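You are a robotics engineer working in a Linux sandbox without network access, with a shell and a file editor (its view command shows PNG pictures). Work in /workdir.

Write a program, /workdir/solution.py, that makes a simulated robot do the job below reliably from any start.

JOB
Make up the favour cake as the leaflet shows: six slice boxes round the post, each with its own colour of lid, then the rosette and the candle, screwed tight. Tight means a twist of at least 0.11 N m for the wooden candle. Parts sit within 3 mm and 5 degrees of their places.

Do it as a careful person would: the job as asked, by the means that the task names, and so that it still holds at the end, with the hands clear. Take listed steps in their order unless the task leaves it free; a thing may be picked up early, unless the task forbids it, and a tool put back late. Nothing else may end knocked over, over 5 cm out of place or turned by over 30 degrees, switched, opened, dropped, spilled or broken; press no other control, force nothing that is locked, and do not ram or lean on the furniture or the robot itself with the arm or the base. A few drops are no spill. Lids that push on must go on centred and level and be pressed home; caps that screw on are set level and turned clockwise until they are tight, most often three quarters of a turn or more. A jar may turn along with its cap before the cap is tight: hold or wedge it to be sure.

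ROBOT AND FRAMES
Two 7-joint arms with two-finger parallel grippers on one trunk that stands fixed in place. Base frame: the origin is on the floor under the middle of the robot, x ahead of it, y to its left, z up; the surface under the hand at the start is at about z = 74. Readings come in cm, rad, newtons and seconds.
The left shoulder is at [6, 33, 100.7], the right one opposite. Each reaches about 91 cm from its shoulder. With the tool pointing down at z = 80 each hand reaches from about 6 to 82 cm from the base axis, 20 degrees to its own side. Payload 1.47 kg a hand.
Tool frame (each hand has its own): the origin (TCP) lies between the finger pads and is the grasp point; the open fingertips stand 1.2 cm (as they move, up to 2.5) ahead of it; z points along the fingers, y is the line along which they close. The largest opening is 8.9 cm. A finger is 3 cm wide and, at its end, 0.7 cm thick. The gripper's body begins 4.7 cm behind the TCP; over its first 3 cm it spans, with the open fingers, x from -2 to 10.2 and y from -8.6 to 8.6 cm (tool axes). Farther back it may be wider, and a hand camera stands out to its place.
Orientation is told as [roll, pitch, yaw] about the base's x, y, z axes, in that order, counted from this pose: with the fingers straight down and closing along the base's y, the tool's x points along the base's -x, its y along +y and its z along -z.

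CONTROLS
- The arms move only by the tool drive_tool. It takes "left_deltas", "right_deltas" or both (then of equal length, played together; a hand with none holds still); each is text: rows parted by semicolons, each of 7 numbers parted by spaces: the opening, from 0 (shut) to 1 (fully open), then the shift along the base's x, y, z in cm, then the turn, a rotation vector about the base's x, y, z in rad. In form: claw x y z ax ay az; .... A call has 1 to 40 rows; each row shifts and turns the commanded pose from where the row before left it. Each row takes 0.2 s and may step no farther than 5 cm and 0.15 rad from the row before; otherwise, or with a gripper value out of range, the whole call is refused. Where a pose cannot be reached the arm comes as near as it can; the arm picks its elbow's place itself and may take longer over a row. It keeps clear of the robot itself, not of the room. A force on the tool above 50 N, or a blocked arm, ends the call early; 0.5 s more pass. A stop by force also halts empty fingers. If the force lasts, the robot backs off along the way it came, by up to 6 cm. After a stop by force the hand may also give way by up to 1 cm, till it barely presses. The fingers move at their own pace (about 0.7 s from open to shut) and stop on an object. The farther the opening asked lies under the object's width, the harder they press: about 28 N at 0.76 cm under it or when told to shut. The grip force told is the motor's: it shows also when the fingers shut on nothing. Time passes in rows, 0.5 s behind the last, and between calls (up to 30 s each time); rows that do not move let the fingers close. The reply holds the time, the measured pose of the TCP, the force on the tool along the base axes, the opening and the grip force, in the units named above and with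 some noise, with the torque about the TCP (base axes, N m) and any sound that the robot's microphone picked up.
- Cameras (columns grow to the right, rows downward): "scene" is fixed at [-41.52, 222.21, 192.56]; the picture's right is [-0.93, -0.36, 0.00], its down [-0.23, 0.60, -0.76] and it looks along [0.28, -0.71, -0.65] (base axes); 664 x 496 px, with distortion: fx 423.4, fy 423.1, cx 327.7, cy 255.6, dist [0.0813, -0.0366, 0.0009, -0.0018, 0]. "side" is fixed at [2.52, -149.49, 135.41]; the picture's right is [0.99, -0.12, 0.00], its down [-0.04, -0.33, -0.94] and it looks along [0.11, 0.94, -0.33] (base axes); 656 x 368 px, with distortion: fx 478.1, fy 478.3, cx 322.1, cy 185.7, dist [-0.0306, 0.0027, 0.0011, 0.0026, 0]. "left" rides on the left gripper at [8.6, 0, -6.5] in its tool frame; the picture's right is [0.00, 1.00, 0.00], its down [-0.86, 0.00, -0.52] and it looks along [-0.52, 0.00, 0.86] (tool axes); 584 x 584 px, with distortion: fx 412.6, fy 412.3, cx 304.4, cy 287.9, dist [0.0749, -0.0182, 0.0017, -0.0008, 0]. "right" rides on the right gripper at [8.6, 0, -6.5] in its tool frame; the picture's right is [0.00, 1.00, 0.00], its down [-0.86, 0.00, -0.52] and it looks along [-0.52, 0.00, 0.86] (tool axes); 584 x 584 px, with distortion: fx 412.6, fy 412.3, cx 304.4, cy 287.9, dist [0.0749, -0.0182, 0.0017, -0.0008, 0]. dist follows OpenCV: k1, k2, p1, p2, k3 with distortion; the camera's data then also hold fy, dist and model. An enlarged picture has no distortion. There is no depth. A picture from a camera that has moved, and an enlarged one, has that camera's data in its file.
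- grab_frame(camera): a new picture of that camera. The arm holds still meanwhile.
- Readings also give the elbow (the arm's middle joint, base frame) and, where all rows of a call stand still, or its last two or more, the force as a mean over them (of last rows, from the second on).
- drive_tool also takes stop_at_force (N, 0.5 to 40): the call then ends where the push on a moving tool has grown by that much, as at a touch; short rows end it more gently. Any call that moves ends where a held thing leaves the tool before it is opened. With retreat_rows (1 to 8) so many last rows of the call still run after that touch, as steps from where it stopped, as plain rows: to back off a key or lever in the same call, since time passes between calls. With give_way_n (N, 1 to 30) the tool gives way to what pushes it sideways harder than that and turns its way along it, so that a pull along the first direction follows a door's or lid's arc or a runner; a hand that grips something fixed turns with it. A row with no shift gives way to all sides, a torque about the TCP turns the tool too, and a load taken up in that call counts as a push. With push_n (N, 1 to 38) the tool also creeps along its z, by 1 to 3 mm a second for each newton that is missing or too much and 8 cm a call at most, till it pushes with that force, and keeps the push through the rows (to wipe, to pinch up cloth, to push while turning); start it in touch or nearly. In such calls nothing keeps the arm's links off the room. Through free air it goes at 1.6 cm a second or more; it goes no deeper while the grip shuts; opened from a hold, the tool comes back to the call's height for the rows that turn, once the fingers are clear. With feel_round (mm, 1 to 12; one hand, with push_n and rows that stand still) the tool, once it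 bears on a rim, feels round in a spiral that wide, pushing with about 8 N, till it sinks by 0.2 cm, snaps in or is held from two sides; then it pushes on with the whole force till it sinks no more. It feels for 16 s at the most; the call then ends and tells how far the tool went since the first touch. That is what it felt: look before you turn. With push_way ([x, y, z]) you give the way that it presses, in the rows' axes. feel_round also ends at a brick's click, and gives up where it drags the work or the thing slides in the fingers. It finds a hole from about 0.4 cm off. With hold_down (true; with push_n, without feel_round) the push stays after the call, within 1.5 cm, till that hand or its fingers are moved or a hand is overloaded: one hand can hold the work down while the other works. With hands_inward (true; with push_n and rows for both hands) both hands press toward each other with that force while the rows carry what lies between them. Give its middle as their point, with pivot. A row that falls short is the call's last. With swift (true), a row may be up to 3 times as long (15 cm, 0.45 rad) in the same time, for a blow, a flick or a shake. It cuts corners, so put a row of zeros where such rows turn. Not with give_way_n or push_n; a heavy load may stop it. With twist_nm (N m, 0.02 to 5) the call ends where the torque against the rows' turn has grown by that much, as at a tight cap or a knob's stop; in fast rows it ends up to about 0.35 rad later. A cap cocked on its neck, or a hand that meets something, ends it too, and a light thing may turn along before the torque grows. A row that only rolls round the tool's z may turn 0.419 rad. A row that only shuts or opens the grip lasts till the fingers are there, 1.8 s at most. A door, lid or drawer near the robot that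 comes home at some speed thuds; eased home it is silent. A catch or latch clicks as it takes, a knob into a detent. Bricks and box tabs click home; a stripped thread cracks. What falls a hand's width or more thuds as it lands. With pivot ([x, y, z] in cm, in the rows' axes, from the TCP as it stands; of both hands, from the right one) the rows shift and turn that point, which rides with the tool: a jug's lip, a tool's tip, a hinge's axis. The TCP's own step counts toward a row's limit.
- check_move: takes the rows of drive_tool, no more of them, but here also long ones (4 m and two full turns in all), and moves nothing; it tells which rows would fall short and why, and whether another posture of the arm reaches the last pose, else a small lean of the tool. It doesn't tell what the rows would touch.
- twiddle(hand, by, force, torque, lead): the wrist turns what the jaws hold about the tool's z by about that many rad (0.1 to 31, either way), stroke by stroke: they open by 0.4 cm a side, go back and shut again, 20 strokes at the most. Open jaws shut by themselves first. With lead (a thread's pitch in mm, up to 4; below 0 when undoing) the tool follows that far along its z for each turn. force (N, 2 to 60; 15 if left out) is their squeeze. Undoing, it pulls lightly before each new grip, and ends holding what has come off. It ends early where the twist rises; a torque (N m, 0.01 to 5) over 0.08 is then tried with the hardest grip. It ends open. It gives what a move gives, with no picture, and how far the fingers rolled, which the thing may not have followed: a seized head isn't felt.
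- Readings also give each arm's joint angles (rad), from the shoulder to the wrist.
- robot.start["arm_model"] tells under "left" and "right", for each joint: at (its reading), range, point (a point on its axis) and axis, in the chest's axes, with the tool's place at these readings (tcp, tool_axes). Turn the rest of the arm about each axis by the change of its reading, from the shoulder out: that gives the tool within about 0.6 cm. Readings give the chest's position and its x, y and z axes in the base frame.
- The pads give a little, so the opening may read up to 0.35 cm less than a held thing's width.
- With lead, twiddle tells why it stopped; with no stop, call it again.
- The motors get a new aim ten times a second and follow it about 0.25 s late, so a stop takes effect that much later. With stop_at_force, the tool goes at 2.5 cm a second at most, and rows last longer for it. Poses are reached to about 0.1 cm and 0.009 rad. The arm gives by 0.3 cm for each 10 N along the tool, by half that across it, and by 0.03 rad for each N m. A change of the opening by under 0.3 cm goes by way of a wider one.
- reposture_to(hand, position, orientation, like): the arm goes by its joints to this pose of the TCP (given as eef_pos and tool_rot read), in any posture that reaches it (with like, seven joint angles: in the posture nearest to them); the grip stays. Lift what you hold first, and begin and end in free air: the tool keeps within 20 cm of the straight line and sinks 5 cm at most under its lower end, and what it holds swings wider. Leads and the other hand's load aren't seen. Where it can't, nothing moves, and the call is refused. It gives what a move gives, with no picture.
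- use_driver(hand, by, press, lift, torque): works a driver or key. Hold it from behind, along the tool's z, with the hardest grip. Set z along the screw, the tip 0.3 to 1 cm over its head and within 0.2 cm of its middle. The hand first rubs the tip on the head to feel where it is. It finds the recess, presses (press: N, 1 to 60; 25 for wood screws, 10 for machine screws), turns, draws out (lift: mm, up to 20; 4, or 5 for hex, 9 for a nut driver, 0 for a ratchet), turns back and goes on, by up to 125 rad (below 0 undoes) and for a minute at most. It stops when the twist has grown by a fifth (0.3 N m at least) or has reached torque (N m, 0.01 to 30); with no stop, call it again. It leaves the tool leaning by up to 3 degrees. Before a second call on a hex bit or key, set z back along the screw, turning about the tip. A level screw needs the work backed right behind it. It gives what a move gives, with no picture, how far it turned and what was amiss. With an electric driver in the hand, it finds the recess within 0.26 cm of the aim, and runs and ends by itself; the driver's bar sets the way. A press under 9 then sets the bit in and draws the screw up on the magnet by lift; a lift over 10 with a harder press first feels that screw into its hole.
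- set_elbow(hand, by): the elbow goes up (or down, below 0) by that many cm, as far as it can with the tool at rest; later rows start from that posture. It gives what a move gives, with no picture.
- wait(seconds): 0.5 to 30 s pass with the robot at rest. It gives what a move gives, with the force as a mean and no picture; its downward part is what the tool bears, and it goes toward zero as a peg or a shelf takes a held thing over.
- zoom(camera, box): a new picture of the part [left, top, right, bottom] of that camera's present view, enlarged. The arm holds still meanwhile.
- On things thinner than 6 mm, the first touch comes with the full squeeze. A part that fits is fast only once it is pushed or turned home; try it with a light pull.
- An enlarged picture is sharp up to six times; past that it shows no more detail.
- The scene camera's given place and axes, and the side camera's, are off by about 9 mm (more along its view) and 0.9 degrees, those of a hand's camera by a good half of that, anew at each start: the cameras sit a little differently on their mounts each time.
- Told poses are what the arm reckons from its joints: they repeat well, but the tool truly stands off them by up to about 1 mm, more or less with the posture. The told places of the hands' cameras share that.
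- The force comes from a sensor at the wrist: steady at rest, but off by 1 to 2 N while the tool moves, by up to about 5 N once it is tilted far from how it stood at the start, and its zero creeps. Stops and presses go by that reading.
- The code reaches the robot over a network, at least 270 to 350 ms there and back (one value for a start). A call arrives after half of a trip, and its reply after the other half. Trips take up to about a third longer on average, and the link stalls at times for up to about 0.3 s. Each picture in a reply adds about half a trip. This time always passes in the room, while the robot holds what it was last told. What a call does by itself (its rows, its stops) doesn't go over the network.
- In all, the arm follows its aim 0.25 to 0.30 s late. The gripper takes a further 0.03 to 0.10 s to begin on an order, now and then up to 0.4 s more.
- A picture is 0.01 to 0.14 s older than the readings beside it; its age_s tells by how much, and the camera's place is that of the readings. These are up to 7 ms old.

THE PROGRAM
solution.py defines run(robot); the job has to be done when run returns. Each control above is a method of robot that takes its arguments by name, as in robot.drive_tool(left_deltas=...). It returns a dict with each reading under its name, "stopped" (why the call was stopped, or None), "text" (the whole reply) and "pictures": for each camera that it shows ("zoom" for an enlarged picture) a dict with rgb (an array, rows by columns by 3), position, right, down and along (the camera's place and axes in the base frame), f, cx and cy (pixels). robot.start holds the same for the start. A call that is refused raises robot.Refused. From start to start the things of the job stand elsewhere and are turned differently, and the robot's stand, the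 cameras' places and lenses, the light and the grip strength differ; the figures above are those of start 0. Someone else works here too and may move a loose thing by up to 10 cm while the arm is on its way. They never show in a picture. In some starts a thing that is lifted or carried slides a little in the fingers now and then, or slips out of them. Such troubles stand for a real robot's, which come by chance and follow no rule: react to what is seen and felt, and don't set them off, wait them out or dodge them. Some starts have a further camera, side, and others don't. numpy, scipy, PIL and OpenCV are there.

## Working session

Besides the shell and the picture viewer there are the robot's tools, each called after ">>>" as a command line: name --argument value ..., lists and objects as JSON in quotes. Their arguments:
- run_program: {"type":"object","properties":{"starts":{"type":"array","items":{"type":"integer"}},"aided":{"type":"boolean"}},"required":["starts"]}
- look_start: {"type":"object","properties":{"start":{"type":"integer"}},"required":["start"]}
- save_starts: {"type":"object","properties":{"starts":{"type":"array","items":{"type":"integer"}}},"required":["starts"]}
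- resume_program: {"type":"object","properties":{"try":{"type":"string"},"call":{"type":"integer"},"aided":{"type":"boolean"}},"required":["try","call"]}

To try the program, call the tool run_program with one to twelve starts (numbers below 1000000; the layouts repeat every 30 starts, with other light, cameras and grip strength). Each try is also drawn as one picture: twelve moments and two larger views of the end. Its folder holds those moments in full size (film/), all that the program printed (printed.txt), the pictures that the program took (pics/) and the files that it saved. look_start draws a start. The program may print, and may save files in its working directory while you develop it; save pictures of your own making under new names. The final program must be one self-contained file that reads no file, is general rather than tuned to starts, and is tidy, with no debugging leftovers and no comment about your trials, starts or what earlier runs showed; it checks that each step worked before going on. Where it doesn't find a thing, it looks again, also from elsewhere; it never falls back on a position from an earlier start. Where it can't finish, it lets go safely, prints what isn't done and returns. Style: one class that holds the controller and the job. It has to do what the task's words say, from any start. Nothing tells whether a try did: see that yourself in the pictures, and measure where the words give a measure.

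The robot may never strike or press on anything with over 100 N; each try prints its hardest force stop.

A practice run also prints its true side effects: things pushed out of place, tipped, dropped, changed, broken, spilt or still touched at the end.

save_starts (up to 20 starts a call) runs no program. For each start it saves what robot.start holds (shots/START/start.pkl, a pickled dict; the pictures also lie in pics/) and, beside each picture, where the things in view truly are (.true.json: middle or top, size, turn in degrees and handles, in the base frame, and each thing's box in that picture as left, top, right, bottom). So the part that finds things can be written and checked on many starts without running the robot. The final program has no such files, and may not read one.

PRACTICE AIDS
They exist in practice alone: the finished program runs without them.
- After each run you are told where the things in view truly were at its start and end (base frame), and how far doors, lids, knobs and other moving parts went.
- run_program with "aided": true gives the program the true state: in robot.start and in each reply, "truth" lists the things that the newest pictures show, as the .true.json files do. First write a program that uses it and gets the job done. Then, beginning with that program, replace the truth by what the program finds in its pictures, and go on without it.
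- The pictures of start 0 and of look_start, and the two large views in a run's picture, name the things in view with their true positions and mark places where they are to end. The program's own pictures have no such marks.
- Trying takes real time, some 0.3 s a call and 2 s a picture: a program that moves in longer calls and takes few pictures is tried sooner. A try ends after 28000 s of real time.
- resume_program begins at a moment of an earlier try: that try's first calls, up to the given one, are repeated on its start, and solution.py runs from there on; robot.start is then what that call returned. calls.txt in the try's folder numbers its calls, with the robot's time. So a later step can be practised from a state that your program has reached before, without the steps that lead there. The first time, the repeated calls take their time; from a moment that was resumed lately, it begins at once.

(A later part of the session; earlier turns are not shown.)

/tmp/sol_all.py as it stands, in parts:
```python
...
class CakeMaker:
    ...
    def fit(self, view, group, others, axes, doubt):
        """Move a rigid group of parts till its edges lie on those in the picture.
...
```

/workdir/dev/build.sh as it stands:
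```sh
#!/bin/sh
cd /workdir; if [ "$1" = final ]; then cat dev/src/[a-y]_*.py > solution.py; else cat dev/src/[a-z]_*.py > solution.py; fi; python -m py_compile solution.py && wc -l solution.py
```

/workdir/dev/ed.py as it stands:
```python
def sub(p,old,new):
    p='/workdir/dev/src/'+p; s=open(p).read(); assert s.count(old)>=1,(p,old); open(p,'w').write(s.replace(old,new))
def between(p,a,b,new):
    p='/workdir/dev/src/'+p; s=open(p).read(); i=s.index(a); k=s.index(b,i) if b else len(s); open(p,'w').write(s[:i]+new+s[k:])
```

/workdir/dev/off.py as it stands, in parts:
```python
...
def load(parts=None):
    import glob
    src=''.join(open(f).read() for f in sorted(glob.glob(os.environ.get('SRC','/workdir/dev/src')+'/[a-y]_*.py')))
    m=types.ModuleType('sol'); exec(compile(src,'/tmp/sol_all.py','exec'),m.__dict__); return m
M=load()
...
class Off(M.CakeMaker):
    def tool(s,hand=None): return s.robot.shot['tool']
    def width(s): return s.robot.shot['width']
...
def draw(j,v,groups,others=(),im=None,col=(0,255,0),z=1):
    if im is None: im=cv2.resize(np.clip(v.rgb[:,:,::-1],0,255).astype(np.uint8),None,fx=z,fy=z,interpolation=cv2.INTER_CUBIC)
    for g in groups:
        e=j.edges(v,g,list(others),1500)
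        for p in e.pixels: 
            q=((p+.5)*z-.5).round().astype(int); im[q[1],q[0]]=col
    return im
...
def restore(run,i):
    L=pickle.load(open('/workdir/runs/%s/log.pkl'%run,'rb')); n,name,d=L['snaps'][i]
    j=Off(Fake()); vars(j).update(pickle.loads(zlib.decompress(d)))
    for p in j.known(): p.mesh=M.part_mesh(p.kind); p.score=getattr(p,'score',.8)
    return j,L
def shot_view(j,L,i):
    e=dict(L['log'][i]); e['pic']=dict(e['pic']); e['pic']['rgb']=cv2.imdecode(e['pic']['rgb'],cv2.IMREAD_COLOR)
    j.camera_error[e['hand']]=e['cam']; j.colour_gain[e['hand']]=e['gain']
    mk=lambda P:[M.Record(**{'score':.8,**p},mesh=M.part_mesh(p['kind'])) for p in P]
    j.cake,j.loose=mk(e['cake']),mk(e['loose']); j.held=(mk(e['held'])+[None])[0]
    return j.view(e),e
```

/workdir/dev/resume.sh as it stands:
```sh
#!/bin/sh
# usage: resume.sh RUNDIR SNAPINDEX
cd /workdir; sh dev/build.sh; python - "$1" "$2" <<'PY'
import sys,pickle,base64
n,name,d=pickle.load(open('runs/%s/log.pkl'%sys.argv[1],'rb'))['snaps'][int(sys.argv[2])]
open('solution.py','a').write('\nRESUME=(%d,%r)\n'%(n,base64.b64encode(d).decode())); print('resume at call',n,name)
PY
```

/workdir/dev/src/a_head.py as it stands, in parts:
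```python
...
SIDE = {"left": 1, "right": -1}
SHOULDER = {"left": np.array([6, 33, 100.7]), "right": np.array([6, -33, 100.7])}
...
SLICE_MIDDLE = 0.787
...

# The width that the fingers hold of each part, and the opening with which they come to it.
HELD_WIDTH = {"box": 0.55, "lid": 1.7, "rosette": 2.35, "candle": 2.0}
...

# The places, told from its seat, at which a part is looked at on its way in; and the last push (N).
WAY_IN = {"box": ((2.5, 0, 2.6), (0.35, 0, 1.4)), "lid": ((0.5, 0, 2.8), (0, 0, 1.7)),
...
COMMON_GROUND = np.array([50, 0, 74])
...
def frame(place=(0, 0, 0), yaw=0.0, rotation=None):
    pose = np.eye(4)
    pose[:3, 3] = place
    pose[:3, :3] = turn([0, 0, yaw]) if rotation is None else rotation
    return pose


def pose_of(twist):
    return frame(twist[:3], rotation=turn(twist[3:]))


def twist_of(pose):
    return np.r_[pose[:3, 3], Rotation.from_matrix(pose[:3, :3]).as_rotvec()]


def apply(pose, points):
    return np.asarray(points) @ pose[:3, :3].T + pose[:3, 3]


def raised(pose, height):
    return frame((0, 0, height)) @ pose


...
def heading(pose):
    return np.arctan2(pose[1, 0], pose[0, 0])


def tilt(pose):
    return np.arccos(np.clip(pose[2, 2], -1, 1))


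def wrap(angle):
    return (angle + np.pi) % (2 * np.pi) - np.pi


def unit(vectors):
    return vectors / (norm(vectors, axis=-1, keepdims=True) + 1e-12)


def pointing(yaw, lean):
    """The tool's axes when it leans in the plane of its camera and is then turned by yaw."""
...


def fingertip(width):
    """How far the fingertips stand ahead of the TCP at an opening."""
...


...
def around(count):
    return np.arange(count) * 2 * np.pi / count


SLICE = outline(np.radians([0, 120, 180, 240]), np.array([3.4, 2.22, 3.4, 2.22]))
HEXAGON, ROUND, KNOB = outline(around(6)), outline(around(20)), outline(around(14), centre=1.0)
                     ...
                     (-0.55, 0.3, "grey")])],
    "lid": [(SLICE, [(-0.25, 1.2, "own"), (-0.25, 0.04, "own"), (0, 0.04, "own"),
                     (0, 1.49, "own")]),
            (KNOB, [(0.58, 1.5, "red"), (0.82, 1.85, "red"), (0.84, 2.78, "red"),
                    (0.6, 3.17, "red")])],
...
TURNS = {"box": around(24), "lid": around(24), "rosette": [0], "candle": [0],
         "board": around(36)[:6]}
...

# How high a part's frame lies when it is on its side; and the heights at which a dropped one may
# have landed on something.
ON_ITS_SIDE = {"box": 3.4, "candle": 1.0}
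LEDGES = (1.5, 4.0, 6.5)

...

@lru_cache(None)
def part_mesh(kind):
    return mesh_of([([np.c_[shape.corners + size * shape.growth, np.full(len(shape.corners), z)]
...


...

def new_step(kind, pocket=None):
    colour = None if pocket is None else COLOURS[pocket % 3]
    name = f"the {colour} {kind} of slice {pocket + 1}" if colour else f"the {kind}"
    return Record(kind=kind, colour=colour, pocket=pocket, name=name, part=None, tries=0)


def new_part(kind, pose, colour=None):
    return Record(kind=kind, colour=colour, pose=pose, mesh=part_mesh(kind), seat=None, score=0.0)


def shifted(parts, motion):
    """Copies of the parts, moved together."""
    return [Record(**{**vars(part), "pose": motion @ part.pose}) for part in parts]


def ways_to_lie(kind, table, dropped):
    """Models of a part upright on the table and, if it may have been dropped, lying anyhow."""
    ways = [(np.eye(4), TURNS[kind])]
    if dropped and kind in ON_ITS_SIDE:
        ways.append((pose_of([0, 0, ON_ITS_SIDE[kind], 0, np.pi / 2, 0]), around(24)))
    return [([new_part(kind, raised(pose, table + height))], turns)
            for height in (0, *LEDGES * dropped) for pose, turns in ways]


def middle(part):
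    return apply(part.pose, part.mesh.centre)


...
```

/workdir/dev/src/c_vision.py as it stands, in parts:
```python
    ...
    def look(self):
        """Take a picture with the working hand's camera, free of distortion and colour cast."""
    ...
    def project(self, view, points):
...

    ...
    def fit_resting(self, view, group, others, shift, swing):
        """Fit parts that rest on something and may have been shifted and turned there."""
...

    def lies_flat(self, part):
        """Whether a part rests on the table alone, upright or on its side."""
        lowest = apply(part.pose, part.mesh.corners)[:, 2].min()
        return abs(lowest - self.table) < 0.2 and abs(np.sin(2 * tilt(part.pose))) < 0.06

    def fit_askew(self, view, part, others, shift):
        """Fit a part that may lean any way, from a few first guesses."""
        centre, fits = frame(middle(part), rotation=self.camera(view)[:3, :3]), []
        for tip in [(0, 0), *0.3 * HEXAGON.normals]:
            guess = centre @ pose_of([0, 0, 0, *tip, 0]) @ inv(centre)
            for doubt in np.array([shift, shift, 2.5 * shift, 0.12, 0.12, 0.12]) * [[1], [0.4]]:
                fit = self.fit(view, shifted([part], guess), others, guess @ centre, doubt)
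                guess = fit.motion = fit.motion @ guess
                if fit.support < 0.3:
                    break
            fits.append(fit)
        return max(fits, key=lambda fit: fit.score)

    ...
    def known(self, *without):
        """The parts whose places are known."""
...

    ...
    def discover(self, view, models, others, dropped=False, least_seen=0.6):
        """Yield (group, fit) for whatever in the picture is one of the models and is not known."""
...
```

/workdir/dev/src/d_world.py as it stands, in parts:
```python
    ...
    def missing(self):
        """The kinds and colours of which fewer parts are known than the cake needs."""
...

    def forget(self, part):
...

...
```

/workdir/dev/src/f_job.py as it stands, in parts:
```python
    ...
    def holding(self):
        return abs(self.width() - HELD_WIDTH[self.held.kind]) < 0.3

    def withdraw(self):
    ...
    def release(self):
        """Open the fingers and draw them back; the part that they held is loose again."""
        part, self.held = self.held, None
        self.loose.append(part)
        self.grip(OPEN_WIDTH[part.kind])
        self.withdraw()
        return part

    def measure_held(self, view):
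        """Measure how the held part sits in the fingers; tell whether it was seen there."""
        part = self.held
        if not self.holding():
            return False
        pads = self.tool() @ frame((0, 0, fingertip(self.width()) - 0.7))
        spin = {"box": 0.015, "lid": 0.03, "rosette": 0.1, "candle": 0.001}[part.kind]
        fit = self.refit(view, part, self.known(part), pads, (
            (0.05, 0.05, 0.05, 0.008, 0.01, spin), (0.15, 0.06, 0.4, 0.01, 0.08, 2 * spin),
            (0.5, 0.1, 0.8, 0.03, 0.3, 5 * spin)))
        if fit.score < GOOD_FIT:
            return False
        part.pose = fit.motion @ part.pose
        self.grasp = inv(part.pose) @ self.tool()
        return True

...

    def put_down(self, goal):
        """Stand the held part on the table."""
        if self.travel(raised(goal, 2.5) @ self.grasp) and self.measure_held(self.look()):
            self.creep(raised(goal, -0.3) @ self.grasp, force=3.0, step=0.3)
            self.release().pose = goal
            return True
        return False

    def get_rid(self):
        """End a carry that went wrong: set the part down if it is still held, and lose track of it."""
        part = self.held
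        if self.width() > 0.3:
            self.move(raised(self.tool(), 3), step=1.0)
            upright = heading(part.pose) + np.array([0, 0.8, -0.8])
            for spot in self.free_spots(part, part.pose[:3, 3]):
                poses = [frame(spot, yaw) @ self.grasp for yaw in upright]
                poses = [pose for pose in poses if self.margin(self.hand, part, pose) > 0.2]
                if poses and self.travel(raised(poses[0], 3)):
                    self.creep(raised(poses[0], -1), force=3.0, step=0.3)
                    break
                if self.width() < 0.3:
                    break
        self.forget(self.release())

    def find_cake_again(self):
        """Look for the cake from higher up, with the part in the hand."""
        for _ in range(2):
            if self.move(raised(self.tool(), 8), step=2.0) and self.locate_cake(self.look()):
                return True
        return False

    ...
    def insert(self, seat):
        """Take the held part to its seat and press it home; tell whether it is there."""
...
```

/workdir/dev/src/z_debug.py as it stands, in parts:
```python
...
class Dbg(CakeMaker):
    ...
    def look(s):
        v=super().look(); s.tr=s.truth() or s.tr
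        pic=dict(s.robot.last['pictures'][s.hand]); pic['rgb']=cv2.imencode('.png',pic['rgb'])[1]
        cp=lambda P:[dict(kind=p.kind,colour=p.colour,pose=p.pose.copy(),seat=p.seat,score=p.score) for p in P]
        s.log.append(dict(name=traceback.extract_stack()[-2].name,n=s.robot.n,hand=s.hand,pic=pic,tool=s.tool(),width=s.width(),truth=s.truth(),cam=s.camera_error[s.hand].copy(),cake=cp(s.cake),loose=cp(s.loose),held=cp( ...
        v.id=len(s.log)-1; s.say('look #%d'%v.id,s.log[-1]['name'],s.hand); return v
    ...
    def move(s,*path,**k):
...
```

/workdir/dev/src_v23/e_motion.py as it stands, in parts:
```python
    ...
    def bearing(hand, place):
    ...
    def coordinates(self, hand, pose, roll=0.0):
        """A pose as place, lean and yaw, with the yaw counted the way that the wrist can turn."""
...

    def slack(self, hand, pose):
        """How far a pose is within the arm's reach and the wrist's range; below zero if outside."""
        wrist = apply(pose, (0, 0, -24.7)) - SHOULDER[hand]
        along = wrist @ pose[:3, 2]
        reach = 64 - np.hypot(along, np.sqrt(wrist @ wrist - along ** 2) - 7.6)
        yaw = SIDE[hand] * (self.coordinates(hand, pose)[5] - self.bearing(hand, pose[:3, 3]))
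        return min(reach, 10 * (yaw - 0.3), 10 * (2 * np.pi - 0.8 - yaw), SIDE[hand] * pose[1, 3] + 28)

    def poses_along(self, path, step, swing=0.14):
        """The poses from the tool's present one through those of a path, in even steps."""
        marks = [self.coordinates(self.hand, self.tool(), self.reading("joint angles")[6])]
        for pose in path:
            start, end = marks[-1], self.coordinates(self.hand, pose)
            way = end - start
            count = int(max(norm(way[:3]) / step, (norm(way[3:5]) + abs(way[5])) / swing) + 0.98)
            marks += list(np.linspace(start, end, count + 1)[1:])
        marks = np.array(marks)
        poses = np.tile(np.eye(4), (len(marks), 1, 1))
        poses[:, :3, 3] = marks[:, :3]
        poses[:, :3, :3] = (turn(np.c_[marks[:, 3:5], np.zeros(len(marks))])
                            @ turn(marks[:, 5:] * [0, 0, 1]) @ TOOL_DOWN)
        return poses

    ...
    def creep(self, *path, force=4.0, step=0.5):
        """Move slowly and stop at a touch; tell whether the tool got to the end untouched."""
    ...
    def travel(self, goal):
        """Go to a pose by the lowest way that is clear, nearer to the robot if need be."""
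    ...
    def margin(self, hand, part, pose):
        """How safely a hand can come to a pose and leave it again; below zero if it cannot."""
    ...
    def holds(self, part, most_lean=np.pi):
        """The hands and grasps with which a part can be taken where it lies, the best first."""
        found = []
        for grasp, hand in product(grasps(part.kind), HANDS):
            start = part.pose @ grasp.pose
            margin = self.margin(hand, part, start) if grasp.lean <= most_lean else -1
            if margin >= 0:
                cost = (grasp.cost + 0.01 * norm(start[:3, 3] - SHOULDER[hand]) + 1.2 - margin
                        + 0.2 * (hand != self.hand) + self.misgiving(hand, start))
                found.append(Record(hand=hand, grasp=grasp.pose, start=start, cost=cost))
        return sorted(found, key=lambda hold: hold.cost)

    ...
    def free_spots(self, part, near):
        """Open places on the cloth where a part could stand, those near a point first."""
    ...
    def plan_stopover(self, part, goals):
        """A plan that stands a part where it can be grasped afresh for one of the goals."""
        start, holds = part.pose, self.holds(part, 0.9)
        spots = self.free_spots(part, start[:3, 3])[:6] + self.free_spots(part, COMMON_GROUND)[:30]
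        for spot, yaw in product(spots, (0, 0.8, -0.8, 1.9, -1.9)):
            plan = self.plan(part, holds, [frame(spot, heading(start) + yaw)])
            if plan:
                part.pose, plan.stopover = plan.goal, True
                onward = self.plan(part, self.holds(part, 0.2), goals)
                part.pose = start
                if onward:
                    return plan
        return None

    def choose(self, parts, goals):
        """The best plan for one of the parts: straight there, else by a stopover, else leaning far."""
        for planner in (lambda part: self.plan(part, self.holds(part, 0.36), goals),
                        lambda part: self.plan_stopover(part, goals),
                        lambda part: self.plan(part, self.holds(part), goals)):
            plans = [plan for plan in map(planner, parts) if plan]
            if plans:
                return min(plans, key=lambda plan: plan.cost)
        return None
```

View /tmp/a.png

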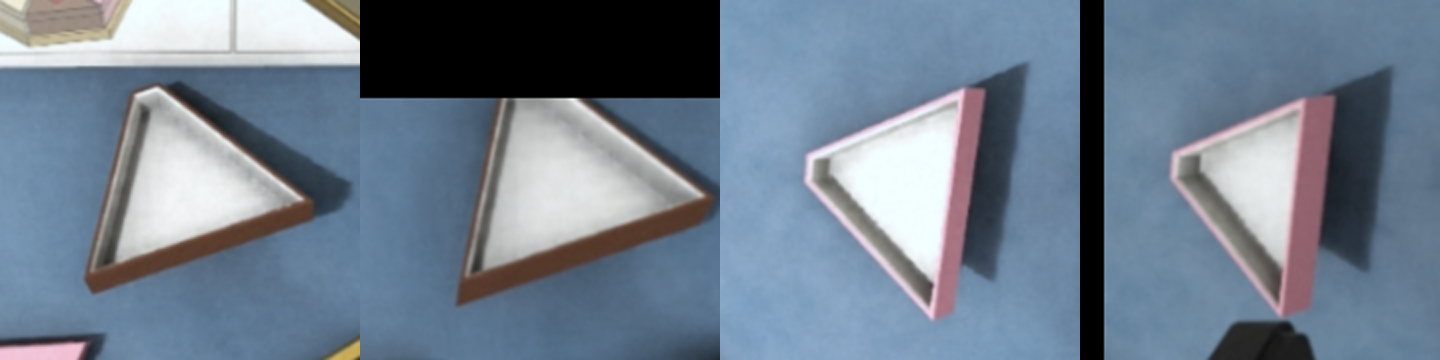

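```bash
cd /workdir && rm -rf dev/src_v25 && cp -r dev/src dev/src_v25 && python - <<'E'
import sys; sys.path.insert(0,'dev')
from ed import *
between('a_head.py','# The width that the fingers hold','# The places, told from','''# The width that the fingers hold in each kind of grip, and the opening with which they come to it.
HELD_WIDTH = {"box": 0.55, "lid": 1.7, "rosette": 2.35, "candle": 2.0,
              "upturned lid": 0.25, "upturned rosette": 5.3}
OPEN_WIDTH = {"box": 2.2, "lid": 3.6, "rosette": 4.2, "candle": 4.0,
              "upturned lid": 2.0, "upturned rosette": 7.0}

''')
sub('a_head.py','[(SLICE, [(-0.25, 1.2, "own"),','[(SLICE, [(-0.25, 1.2, "white"),')
between('a_head.py','# How high a part','LEDGES =','''# How a part is pitched when it has fallen over; and the heights at which a dropped one may have
# landed on something.
FALLEN = {"box": np.pi / 2, "lid": -2.74, "rosette": np.pi, "candle": np.pi / 2}
''')
between('a_head.py','@lru_cache(None)\ndef grasps','def new_step','''def grasp_sites(grip, lean):
    """The point of the fingertips that a grip uses, and the places, yaws and costs of the grip.

    A box is held by a wall, a lid by its knob and the rosette by its hub; when upturned, the lid is
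    held by its skirt and the rosette across its rim.
    """
    slant, ramp, reach = abs(np.sin(lean)), np.clip(2.8 * lean, -1, 1), fingertip(HELD_WIDTH[grip])
    if grip in ("box", "upturned lid"):
        out, z = (2.345, 2 + 0.9 * slant) if grip == "box" else (2.49, 0.5 * slant - 0.9)
        return (-1.2 * np.sin(lean), 0, reach), [
            ((SLICE_MIDDLE + out * np.cos(wall), out * np.sin(wall), z), wall + side * np.pi / 2,
             0.5 * bool(wall)) for wall in around(3) for side in (1, -1)]
    if grip == "candle":
        tip, place = (0.75 * ramp, 0, reach - 0.6 * slant ** 2), (0, 0, 1.8 + 1.55 * slant)
    else:
        x, z = {"lid": (1, 1.75), "rosette": (0, 0.5), "upturned rosette": (0, -1.0)}[grip]
        tip, place = (-0.9 * ramp, 0, reach), (x, 0, z + (1.55 - 0.9 * abs(ramp)) * slant)
    return tip, [(place, yaw, 0) for yaw in around(24)]


@lru_cache(None)
def grasps(grip):
    """The poses of the tool in a part's frame that make a grip, the plainest first."""
    leans = [0, 10, 20, 30, 40, 48] + [60, 75, 90] * (grip == "candle")
    side = np.eye(4)
    if grip.startswith("upturned"):
        leans, side = [32, 40, 48, 56, 64], pose_of([0, 0, 0, np.pi, 0, 0])
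    found = []
    for lean in np.unique(np.radians([leans]) * [[1], [-1]]):
        tip, sites = grasp_sites(grip, lean)
        for place, yaw, cost in sites:
            pose = side @ frame(place, rotation=pointing(yaw, lean)) @ inv(frame(tip))
            found.append(Record(pose=pose, lean=abs(lean), cost=cost + 10 * abs(lean)))
    return sorted(found, key=lambda grasp: grasp.cost)


''')
between('a_head.py','def new_part','def shifted','''def new_part(kind, pose, colour=None):
    return Record(kind=kind, colour=colour, pose=pose, mesh=part_mesh(kind), seat=None, score=0.0,
                  grip=kind if tilt(pose) < 2.3 else f"upturned {kind}")


''')
between('a_head.py','def ways_to_lie','def middle','''def resting(kind, pose, level):
    """A part's pose, raised or lowered till the part touches a level."""
    return raised(pose, level + 0.03 - apply(pose, part_mesh(kind).corners)[:, 2].min())


def ways_to_lie(kind, table, dropped):
    """Models of a part upright on the table and, if it may have been dropped, lying anyhow."""
    ways = [(frame((0, 0, table)), TURNS[kind])]
    if dropped:
        fallen = resting(kind, pose_of([0, 0, 0, 0, FALLEN[kind], 0]), table)
        ways.append((fallen, TURNS["box" if kind == "candle" else kind]))
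    return [([new_part(kind, raised(pose, height))], turns)
            for height in (0, *LEDGES * dropped) for pose, turns in ways]


def ways_to_leave(part, spot, yaw):
    """Poses in which to let a part go at a spot: upright, or tipped so that it falls upright."""
    if part.grip == part.kind:
        return [frame(spot, yaw)]
    tip = 0.9 if part.kind == "lid" else 1.1
    return [resting(part.kind, frame(spot, yaw) @ pose_of([0, 0, 0, *tip * axis, 0]), spot[2])
            for axis in HEXAGON.normals]


''')
between('c_vision.py','    def lies_flat','    def fit_askew','''    def lies_flat(self, part):
        """Whether a part rests on the table alone, upright or fallen over."""
        lowest = apply(part.pose, part.mesh.corners)[:, 2].min()
        off_level = min(abs(tilt(part.pose) - abs(pitch)) for pitch in (0, FALLEN.get(part.kind, 0)))
        return abs(lowest - self.table) < 0.2 and off_level < 0.03

''')
between('e_motion.py','    def slack(self','    def poses_along','''    def slack(self, hand, pose):
        """How far a pose is within the arm's reach and the wrist's range; below zero if outside."""
        flange = apply(pose, (0, 0, -24.7))
        inward = SHOULDER[hand] - flange
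        wrist = flange + 7.6 * unit(inward - (inward @ pose[:3, 2]) * pose[:3, 2])
        yaw = SIDE[hand] * (self.coordinates(hand, pose)[5] - self.bearing(hand, pose[:3, 3]))
        return min(64 - norm(wrist - SHOULDER[hand]), wrist[2] - self.table - 9,
                   10 * (yaw - 0.3), 10 * (2 * np.pi - 0.8 - yaw), SIDE[hand] * pose[1, 3] + 28)

''')
sub('e_motion.py','OPEN_WIDTH[part.kind]','OPEN_WIDTH[part.grip]')
sub('e_motion.py','grasps(part.kind)','grasps(part.grip)')
between('e_motion.py','        start, holds = part.pose','    def choose','''        start, holds = part.pose, self.holds(part, 1.15 if part.grip != part.kind else 0.9)
        spots = self.free_spots(part, start[:3, 3])[:6] + self.free_spots(part, COMMON_GROUND)[:30]
        for spot, yaw in product(spots, (0, 0.8, -0.8, 1.9, -1.9, 2.8)):
            plan = self.plan(part, holds, ways_to_leave(part, spot, heading(start) + yaw))
            if plan:
                part.pose, plan.stopover = plan.goal, True
                onward = part.grip != part.kind or self.plan(part, self.holds(part, 0.2), goals)
                part.pose = start
                if onward:
                    return plan
        return None

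''')
sub('f_job.py','''        return abs(self.width() - HELD_WIDTH[self.held.kind]) < 0.3
''','''        width = HELD_WIDTH[self.held.grip]
        return abs(self.width() - width) < min(0.3, 0.7 * width)
''')
sub('f_job.py','OPEN_WIDTH[part.kind]','OPEN_WIDTH[part.grip]')
sub('f_job.py','''        if not self.holding():
            return False
        pads =''','''        if not self.holding() or part.grip != part.kind:
            return self.holding()
        pads =''')
between('f_job.py','    def put_down','    def find_cake_again','''    def put_down(self, goal):
        """Stand the held part on the table; one that is left tipped has to be found anew."""
        if not (self.travel(raised(goal, 2.5) @ self.grasp) and self.measure_held(self.look())):
            return False
        self.creep(raised(goal, -0.3) @ self.grasp, force=3.0, step=0.3)
        part = self.release()
        part.pose = goal
        if part.grip != part.kind:
            self.forget(part)
        return True

    def get_rid(self):
        """End a carry that went wrong: set the part down if it is still held; lose track of it."""
        part = self.held
        if self.width() > 0.1:
            self.move(raised(self.tool(), 3), step=1.0)
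            for spot in self.free_spots(part, part.pose[:3, 3]):
                poses = [goal @ self.grasp for yaw in (0, 0.8, -0.8)
                         for goal in ways_to_leave(part, spot, heading(part.pose) + yaw)]
                poses = [pose for pose in poses if self.margin(self.hand, part, pose) > 0.2]
                if poses and self.travel(raised(poses[0], 3)):
                    self.creep(raised(poses[0], -1), force=3.0, step=0.3)
                    break
                if self.width() < 0.1:
                    break
        self.forget(self.release())

''')
sub('z_debug.py',"p.score=getattr(p,'score',.8)","p.score=getattr(p,'score',.8); p.grip=getattr(p,'grip',p.kind)")
sub('z_debug.py',"score=p.score)","score=p.score,grip=p.grip)")
E
sed -i "s/p.score=getattr(p,'score',.8)/p.score=getattr(p,'score',.8); p.grip=getattr(p,'grip',p.kind)/; s/{'score':.8,/{'score':.8,'grip':p['kind'],/" dev/off.py
cat > /tmp/t.py <<'E'
import sys; sys.path.insert(0,'/workdir/dev')
from off import *
import os
os.environ['SRC']='/workdir/dev/src_v25'; O=load()
for k in('box','lid','rosette','candle'):
    a,b=M.grasps(k),O.grasps(k); print(k,len(a),len(b),max(min(abs(g.pose-h.pose).max()+abs(g.cost-h.cost) for h in b) for g in a), abs(a[0].pose-b[0].pose).max())
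j,L=restore('019_start17',0); print([(i,n,name) for i,(n,name,_) in enumerate(L['snaps'])][-8:])
for i in (91,92,93,113,114,115):
    v,e=shot_view(j,L,i); t=time.process_time(); ms=j.missing(); n0=list(j.loose)
    for g,f in j.discover(v,M.ways_to_lie('lid',74,True),j.known(),True): print('  ',g[0].grip,g[0].colour,M.middle(g[0]).round(2),np.degrees(M.tilt(g[0].pose)).round(1),np.degrees(M.heading(g[0].pose)).round(1),round(f.support,2),round(f.suits,2),round(f.seen,2),round(f.score,2))
    print(i,ms,'%.1f'%(time.process_time()-t))
E
python /tmp/t.py
```

```text
box 66 66 0.0 0.0
lid 264 264 0.0 0.0
rosette 264 264 0.0 0.0
candle 408 408 0.0 0.0
[(15, 282, 'the cream lid of slice 2'), (16, 300, 'the brown lid of slice 3'), (17, 325, 'the brown lid of slice 3'), (18, 345, 'the pink lid of slice 1'), (19, 366, 'the pink lid of slice 1'), (20, 366, 'the pink lid of slice 1'), (21, 385, 'the pink lid of slice 4'), (22, 409, 'the pink lid of slice 4')]
   upturned lid brown [73.64  2.54 75.32] 157.0 -162.1 0.53 0.79 1.0 0.6
91 [('lid', 'brown')] 16.0
   upturned lid brown [73.58  2.29 75.31] 157.0 -162.1 0.5 0.81 0.92 0.59
92 [('lid', 'brown')] 2.7
   upturned lid brown [73.65  2.36 75.32] 157.0 -161.7 0.56 0.78 1.0 0.61
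93 [('lid', 'brown')] 20.4
   upturned lid brown [73.58  2.52 75.32] 157.0 -162.7 0.57 0.78 0.9 0.62
   upturned lid pink [59.93 11.37 75.31] 157.0 -100.6 0.7 0.74 1.0 0.67
   upturned lid brown [58.72 -0.72 80.62] 170.4 91.9 0.69 0.63 1.0 0.61
113 [('lid', 'pink'), ('lid', 'brown')] 16.4
   upturned lid pink [59.94 11.17 75.31] 157.0 -100.9 0.79 0.76 1.0 0.73
114 [('lid', 'pink'), ('lid', 'brown')] 24.4
   upturned lid brown [73.65  2.12 75.32] 157.0 -162.8 0.49 0.79 1.0 0.57
   upturned lid pink [60.   11.21 75.14] 157.9 -100.6 0.81 0.83 0.96 0.77
115 [('lid', 'pink'), ('lid', 'brown')] 25.6
```

```bash
cd /workdir && cat > /tmp/t.py <<'E'
import sys; sys.path.insert(0,'/workdir/dev')
from off import *
j,L=restore('019_start17',0); ims=[]
for i,c,yaw,col in ((91,(73.64,2.54,75.32),-162,'brown'),(93,(73.65,2.36,75.32),-162,'brown'),(113,(59.93,11.37,75.31),-100.6,'pink')):
    v,e=shot_view(j,L,i); p=M.ways_to_lie('lid',74,True)[1][0][0]; p.colour=col; p.pose=M.frame(yaw=np.radians(yaw)-M.heading(p.pose))@p.pose; p.pose[:2,3]+=(c-M.middle(p))[:2]
    f=j.fit_resting(v,[p],j.known(),0.2,0.05); print(f.support,f.suits)
    g=j.fit(v,[p],j.known(),M.frame(M.middle(p)),(.2,.2,.2,.05,.05,.05)); print(' free',g.support,g.suits,np.degrees(M.tilt(g.motion@p.pose)),M.twist_of(g.motion@p.pose)[:3]-p.pose[:3,3])
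    im=draw(j,v,[M.shifted([p],f.motion)],z=4,col=(0,255,0)); q=(j.project(v,np.array(c))[0]*4).astype(int); im=np.pad(im,((240,240),(240,240),(0,0)))
    ims.append(im[q[1]:q[1]+480,q[0]:q[0]+480])
cv2.imwrite('/tmp/a.png',np.hstack(ims))
E
python /tmp/t.py
```

```text
0.528765265580033 0.7887007170908884
 free 0.5839608912853479 0.7874538101615906 159.53093854550792 [-0.00530643  0.02728298  0.1933251 ]
0.5542804200504616 0.7836087289296207
 free 0.599819621416313 0.7810336298335643 160.60712569644693 [0.0203034  0.02280672 0.15422428]
0.6944767363065589 0.7465519948096782
 free 0.7059417675405518 0.752445900952659 158.2825717993732 [-0.00057522 -0.00400119 -0.03772347]
```

View /tmp/a.png

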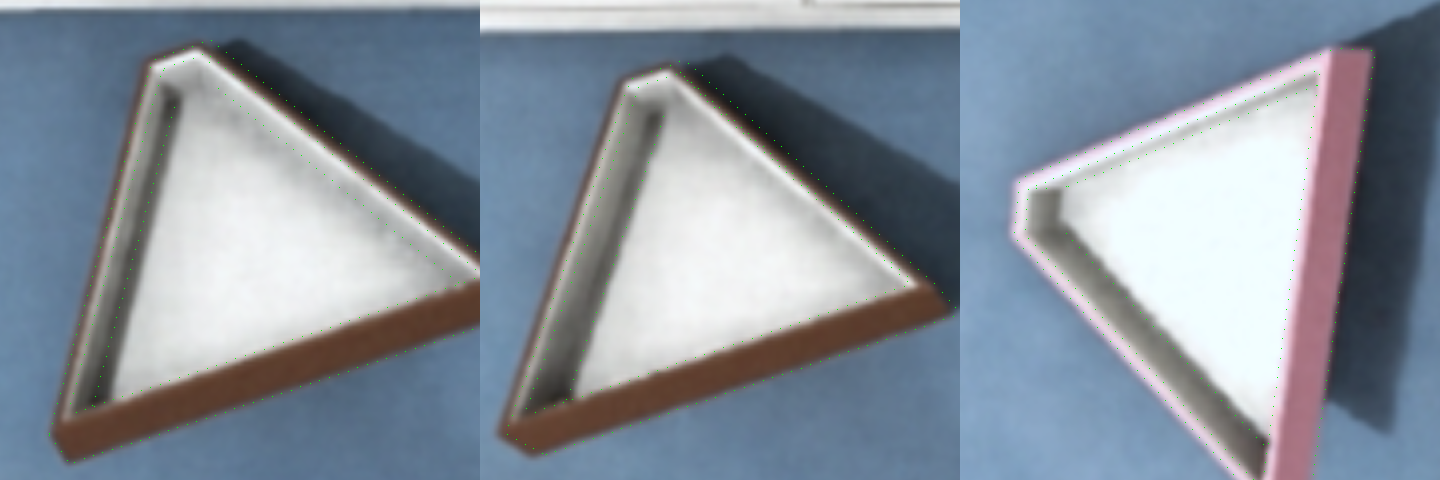

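```bash
cd /workdir && python - <<'E'
import sys; sys.path.insert(0,'dev')
from ed import *
between('a_head.py','    "lid": [(SLICE, [(-0.25, 1.2','            (KNOB, [(0.58','''    "lid": [(SLICE, [(-0.27, 1.2, "white"), (-0.27, 0.04, "white"), (-0.13, 0.04, "own"),
                     (0, 0.04, "own"), (0, 1.49, "own")]),
''')
sub('a_head.py','''            for height in (0, *LEDGES * dropped) for pose, turns in ways]''','''            for pose, turns in ways for height in (0, *LEDGES * (dropped and pose[2, 2] > -0.5))]''')
E
python /tmp/t.py 2>&1 | tail; python -c "
import numpy as np
print((1.,2.)*bool(np.float64(1)>0))
try: print((1.,2.)*(True and np.float64(1)>0))
except Exception as e: print(e)"
```

```text
Traceback (most recent call last):
  File "/tmp/t.py", line 5, in <module>
    v,e=shot_view(j,L,i); p=M.ways_to_lie('lid',74,True)[1][0][0]; p.colour=col; p.pose=M.frame(yaw=np.radians(yaw)-M.heading(p.pose))@p.pose; p.pose[:2,3]+=(c-M.middle(p))[:2]
                            ~~~~~~~~~~~~~^^^^^^^^^^^^^^^
  File "/tmp/sol_all.py", line 333, in ways_to_lie
    eye, ray = self.camera(view)[:3, 3], self.rays(view, np.array([pixel]))[0]
                                                   ^^^^^^^^^^^^^^^^^^^^^^^^^^^
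TypeError: can't multiply sequence by non-int of type 'numpy.bool'
(1.0, 2.0)
can't multiply sequence by non-int of type 'numpy.bool'
```

```bash
cd /workdir && python - <<'E'
import sys; sys.path.insert(0,'dev')
from ed import *
between('a_head.py','def ways_to_lie','def ways_to_leave','''def ways_to_lie(kind, table, dropped):
    """Models of a part upright on the table and, if it may have been dropped, lying anyhow."""
    upright = frame((0, 0, table))
    ways = [(upright, TURNS[kind], (0, *LEDGES) if dropped else [0])]
    if dropped:
        fallen = resting(kind, pose_of([0, 0, 0, 0, FALLEN[kind], 0]), table)
        ways.append((fallen, [0] if kind == "rosette" else around(24),
                     [0] if upturned(fallen) else (0, *LEDGES)))
    return [([new_part(kind, raised(pose, height))], turns)
            for pose, turns, heights in ways for height in heights]


''')
sub('a_head.py','grip=kind if tilt(pose) < 2.3 else f"upturned {kind}")','grip=f"upturned {kind}" if upturned(pose) else kind)')
sub('a_head.py','def wrap(angle):','''def upturned(pose):
    return tilt(pose) > 2.3


def wrap(angle):''')
E
sed -i "s/True)\[1\]\[0\]\[0\]/True)[-1][0][0]/" /tmp/t.py; python /tmp/t.py; sh dev/resume.sh 019_start17 17; echo 'LAST=7' >> solution.py
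```

```text
0.6041701952533789 0.805087308316644
 free 0.6399362602297587 0.800517029602833 154.92380700120648 [-0.00118008  0.07520536 -0.06641889]
0.5899360947584023 0.7834786550686553
 free 0.5832188750413262 0.8041042488286418 155.74119068105765 [-0.01749558  0.15396245  0.08021463]
0.6616887301274468 0.7639595157313758
 free 0.6865570721044365 0.7607364833985555 157.76129695590691 [-0.02508456  0.01601187  0.0576357 ]
1664 solution.py
resume at call 325 the brown lid of slice 3
```

>>> resume_program --try "019_start17" --call 325 --aided true

```text
start 17: the program ran to its end; ended at 808 s after 19 calls; force stops 0; side effects: none; picture: runs/029_start17/film.png
truly, at the start (base frame, cm): cake board middle [57.4, -5.7, 78.0], turned -89.0 degrees; pink slice box middle [73.2, -34.8, 76.2], turned -95.0 degrees; pink slice lid middle [63.8, 10.6, 75.6], turned 3.0 degrees; cream slice box middle [48.0, -49.5, 76.2], turned -2.0 degrees; cream slice lid middle [49.4, 23.2, 75.6], turned 150.0 degrees; brown slice box middle [65.0, 23.6, 76.2], turned -108.0 degrees; brown slice lid middle [76.5, 43.2, 75.6], turned 41.0 degrees; pink slice box middle [50.6, -22.4, 76.2], turned -12.0 degrees; pink slice lid middle [62.7, -39.3, 75.6], turned -178.0 degrees; cream slice box middle [64.6, -23.1, 76.2], turned 97.0 degrees; cream slice lid middle [50.0, -34.7, 75.6], turned 143.0 degrees; brown slice box middle [34.8, 25.3, 76.2], turned 17.0 degrees; brown slice lid middle [39.9, 10.2, 75.6], turned -16.0 degrees; gold rosette middle [72.0, 14.7, 74.7], turned -91.0 degrees; wooden candle middle [74.0, -7.2, 77.3], turned 52.0 degrees
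truly, at the end (base frame, cm): cake board middle [57.5, -5.7, 78.0], turned -89.0 degrees; pink slice box middle [57.4, -1.0, 77.0], turned 91.0 degrees; pink slice lid middle [63.8, 10.6, 75.6], turned 3.0 degrees; cream slice box middle [53.4, -3.4, 77.0], turned 151.0 degrees; cream slice lid middle [49.4, 23.2, 75.6], turned 150.0 degrees; brown slice box middle [53.4, -8.1, 77.0], turned -149.0 degrees; brown slice lid middle [61.6, -3.3, 79.8], turned 31.0 degrees; pink slice box middle [57.6, -10.4, 77.0], turned -89.0 degrees; pink slice lid middle [62.7, -39.3, 75.6], turned -178.0 degrees; cream slice box middle [61.7, -8.0, 77.0], turned -29.0 degrees; cream slice lid middle [61.7, -7.9, 79.8], turned -29.0 degrees; brown slice box middle [61.6, -3.2, 77.0], turned 31.0 degrees; brown slice lid middle [73.7, 2.5, 75.2], turned -160.0 degrees; gold rosette middle [72.0, 14.7, 74.7], turned -91.0 degrees; wooden candle middle [74.0, -7.2, 77.3], turned 52.0 degrees; leaflet middle [87.9, -6.5, 87.3], turned -90.0 degrees
807.6 END cpu 3 [0, 0, 0, 0, 0, 0, 0, 1, 1, 0, 0, 0, 0, 0] [1, 1, 1, 1, 1, 1, 1, 1, 0, 0, 0, 0, 0, 0] False
```

```bash
cd /workdir && sh dev/resume.sh 019_start17 22; echo 'LAST=11' >> solution.py
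```

```text
1664 solution.py
resume at call 409 the pink lid of slice 4
```

>>> resume_program --try "019_start17" --call 409 --aided true

```text
start 17: the program ran to its end; ended at 1983 s after 274 calls; force stops 2, the hardest at 50 N; side effects: none; picture: runs/030_start17/film.png
truly, at the start (base frame, cm): cake board middle [57.4, -5.7, 78.0], turned -89.0 degrees; pink slice box middle [73.2, -34.8, 76.2], turned -95.0 degrees; pink slice lid middle [63.8, 10.6, 75.6], turned 3.0 degrees; cream slice box middle [48.0, -49.5, 76.2], turned -2.0 degrees; cream slice lid middle [49.4, 23.2, 75.6], turned 150.0 degrees; brown slice box middle [65.0, 23.6, 76.2], turned -108.0 degrees; brown slice lid middle [76.5, 43.2, 75.6], turned 41.0 degrees; pink slice box middle [50.6, -22.4, 76.2], turned -12.0 degrees; pink slice lid middle [62.7, -39.3, 75.6], turned -178.0 degrees; cream slice box middle [64.6, -23.1, 76.2], turned 97.0 degrees; cream slice lid middle [50.0, -34.7, 75.6], turned 143.0 degrees; brown slice box middle [34.8, 25.3, 76.2], turned 17.0 degrees; brown slice lid middle [39.9, 10.2, 75.6], turned -16.0 degrees; gold rosette middle [72.0, 14.7, 74.7], turned -91.0 degrees; wooden candle middle [74.0, -7.2, 77.3], turned 52.0 degrees
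truly, at the end (base frame, cm): cake board middle [57.5, -5.7, 78.0], turned -89.0 degrees; pink slice box middle [57.4, -1.0, 77.0], turned 91.0 degrees; pink slice lid middle [57.6, -10.3, 81.1], turned -84.0 degrees; cream slice box middle [53.4, -3.4, 77.0], turned 151.0 degrees; cream slice lid middle [49.0, 22.4, 75.6], turned 151.0 degrees; brown slice box middle [53.4, -8.1, 77.0], turned -149.0 degrees; brown slice lid middle [61.6, -3.3, 79.8], turned 31.0 degrees; pink slice box middle [57.6, -10.4, 77.0], turned -89.0 degrees; pink slice lid middle [39.0, 6.7, 75.3], turned 141.0 degrees; cream slice lid middle [61.7, -7.9, 79.8], turned -28.0 degrees; brown slice box middle [61.6, -3.3, 77.0], turned 31.0 degrees; brown slice lid middle [73.7, 2.5, 75.2], turned -160.0 degrees; gold rosette middle [72.0, 14.7, 74.7], turned -91.0 degrees; wooden candle middle [74.0, -7.2, 77.3], turned 52.0 degrees; number ten box middle [50.5, -88.5, 76.5], turned -82.0 degrees; number twelve box middle [59.5, -88.5, 76.5], turned 172.0 degrees
Stopped: the pink lid of slice 4 would not go on
Not done: the pink lid of slice 4 is not in place; the cream lid of slice 5 is not in place; the brown lid of slice 6 is not in place; the rosette is not in place; the candle is not in place; the candle is not screwed tight.
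1983.0 END cpu 443 [0, 0, 0, 0, 0, 0, 0, 0, 0, 12, 0, 0, 0, 0] [1, 1, 1, 1, 1, 1, 1, 1, 1, 0, 0, 0, 0, 0] False
```

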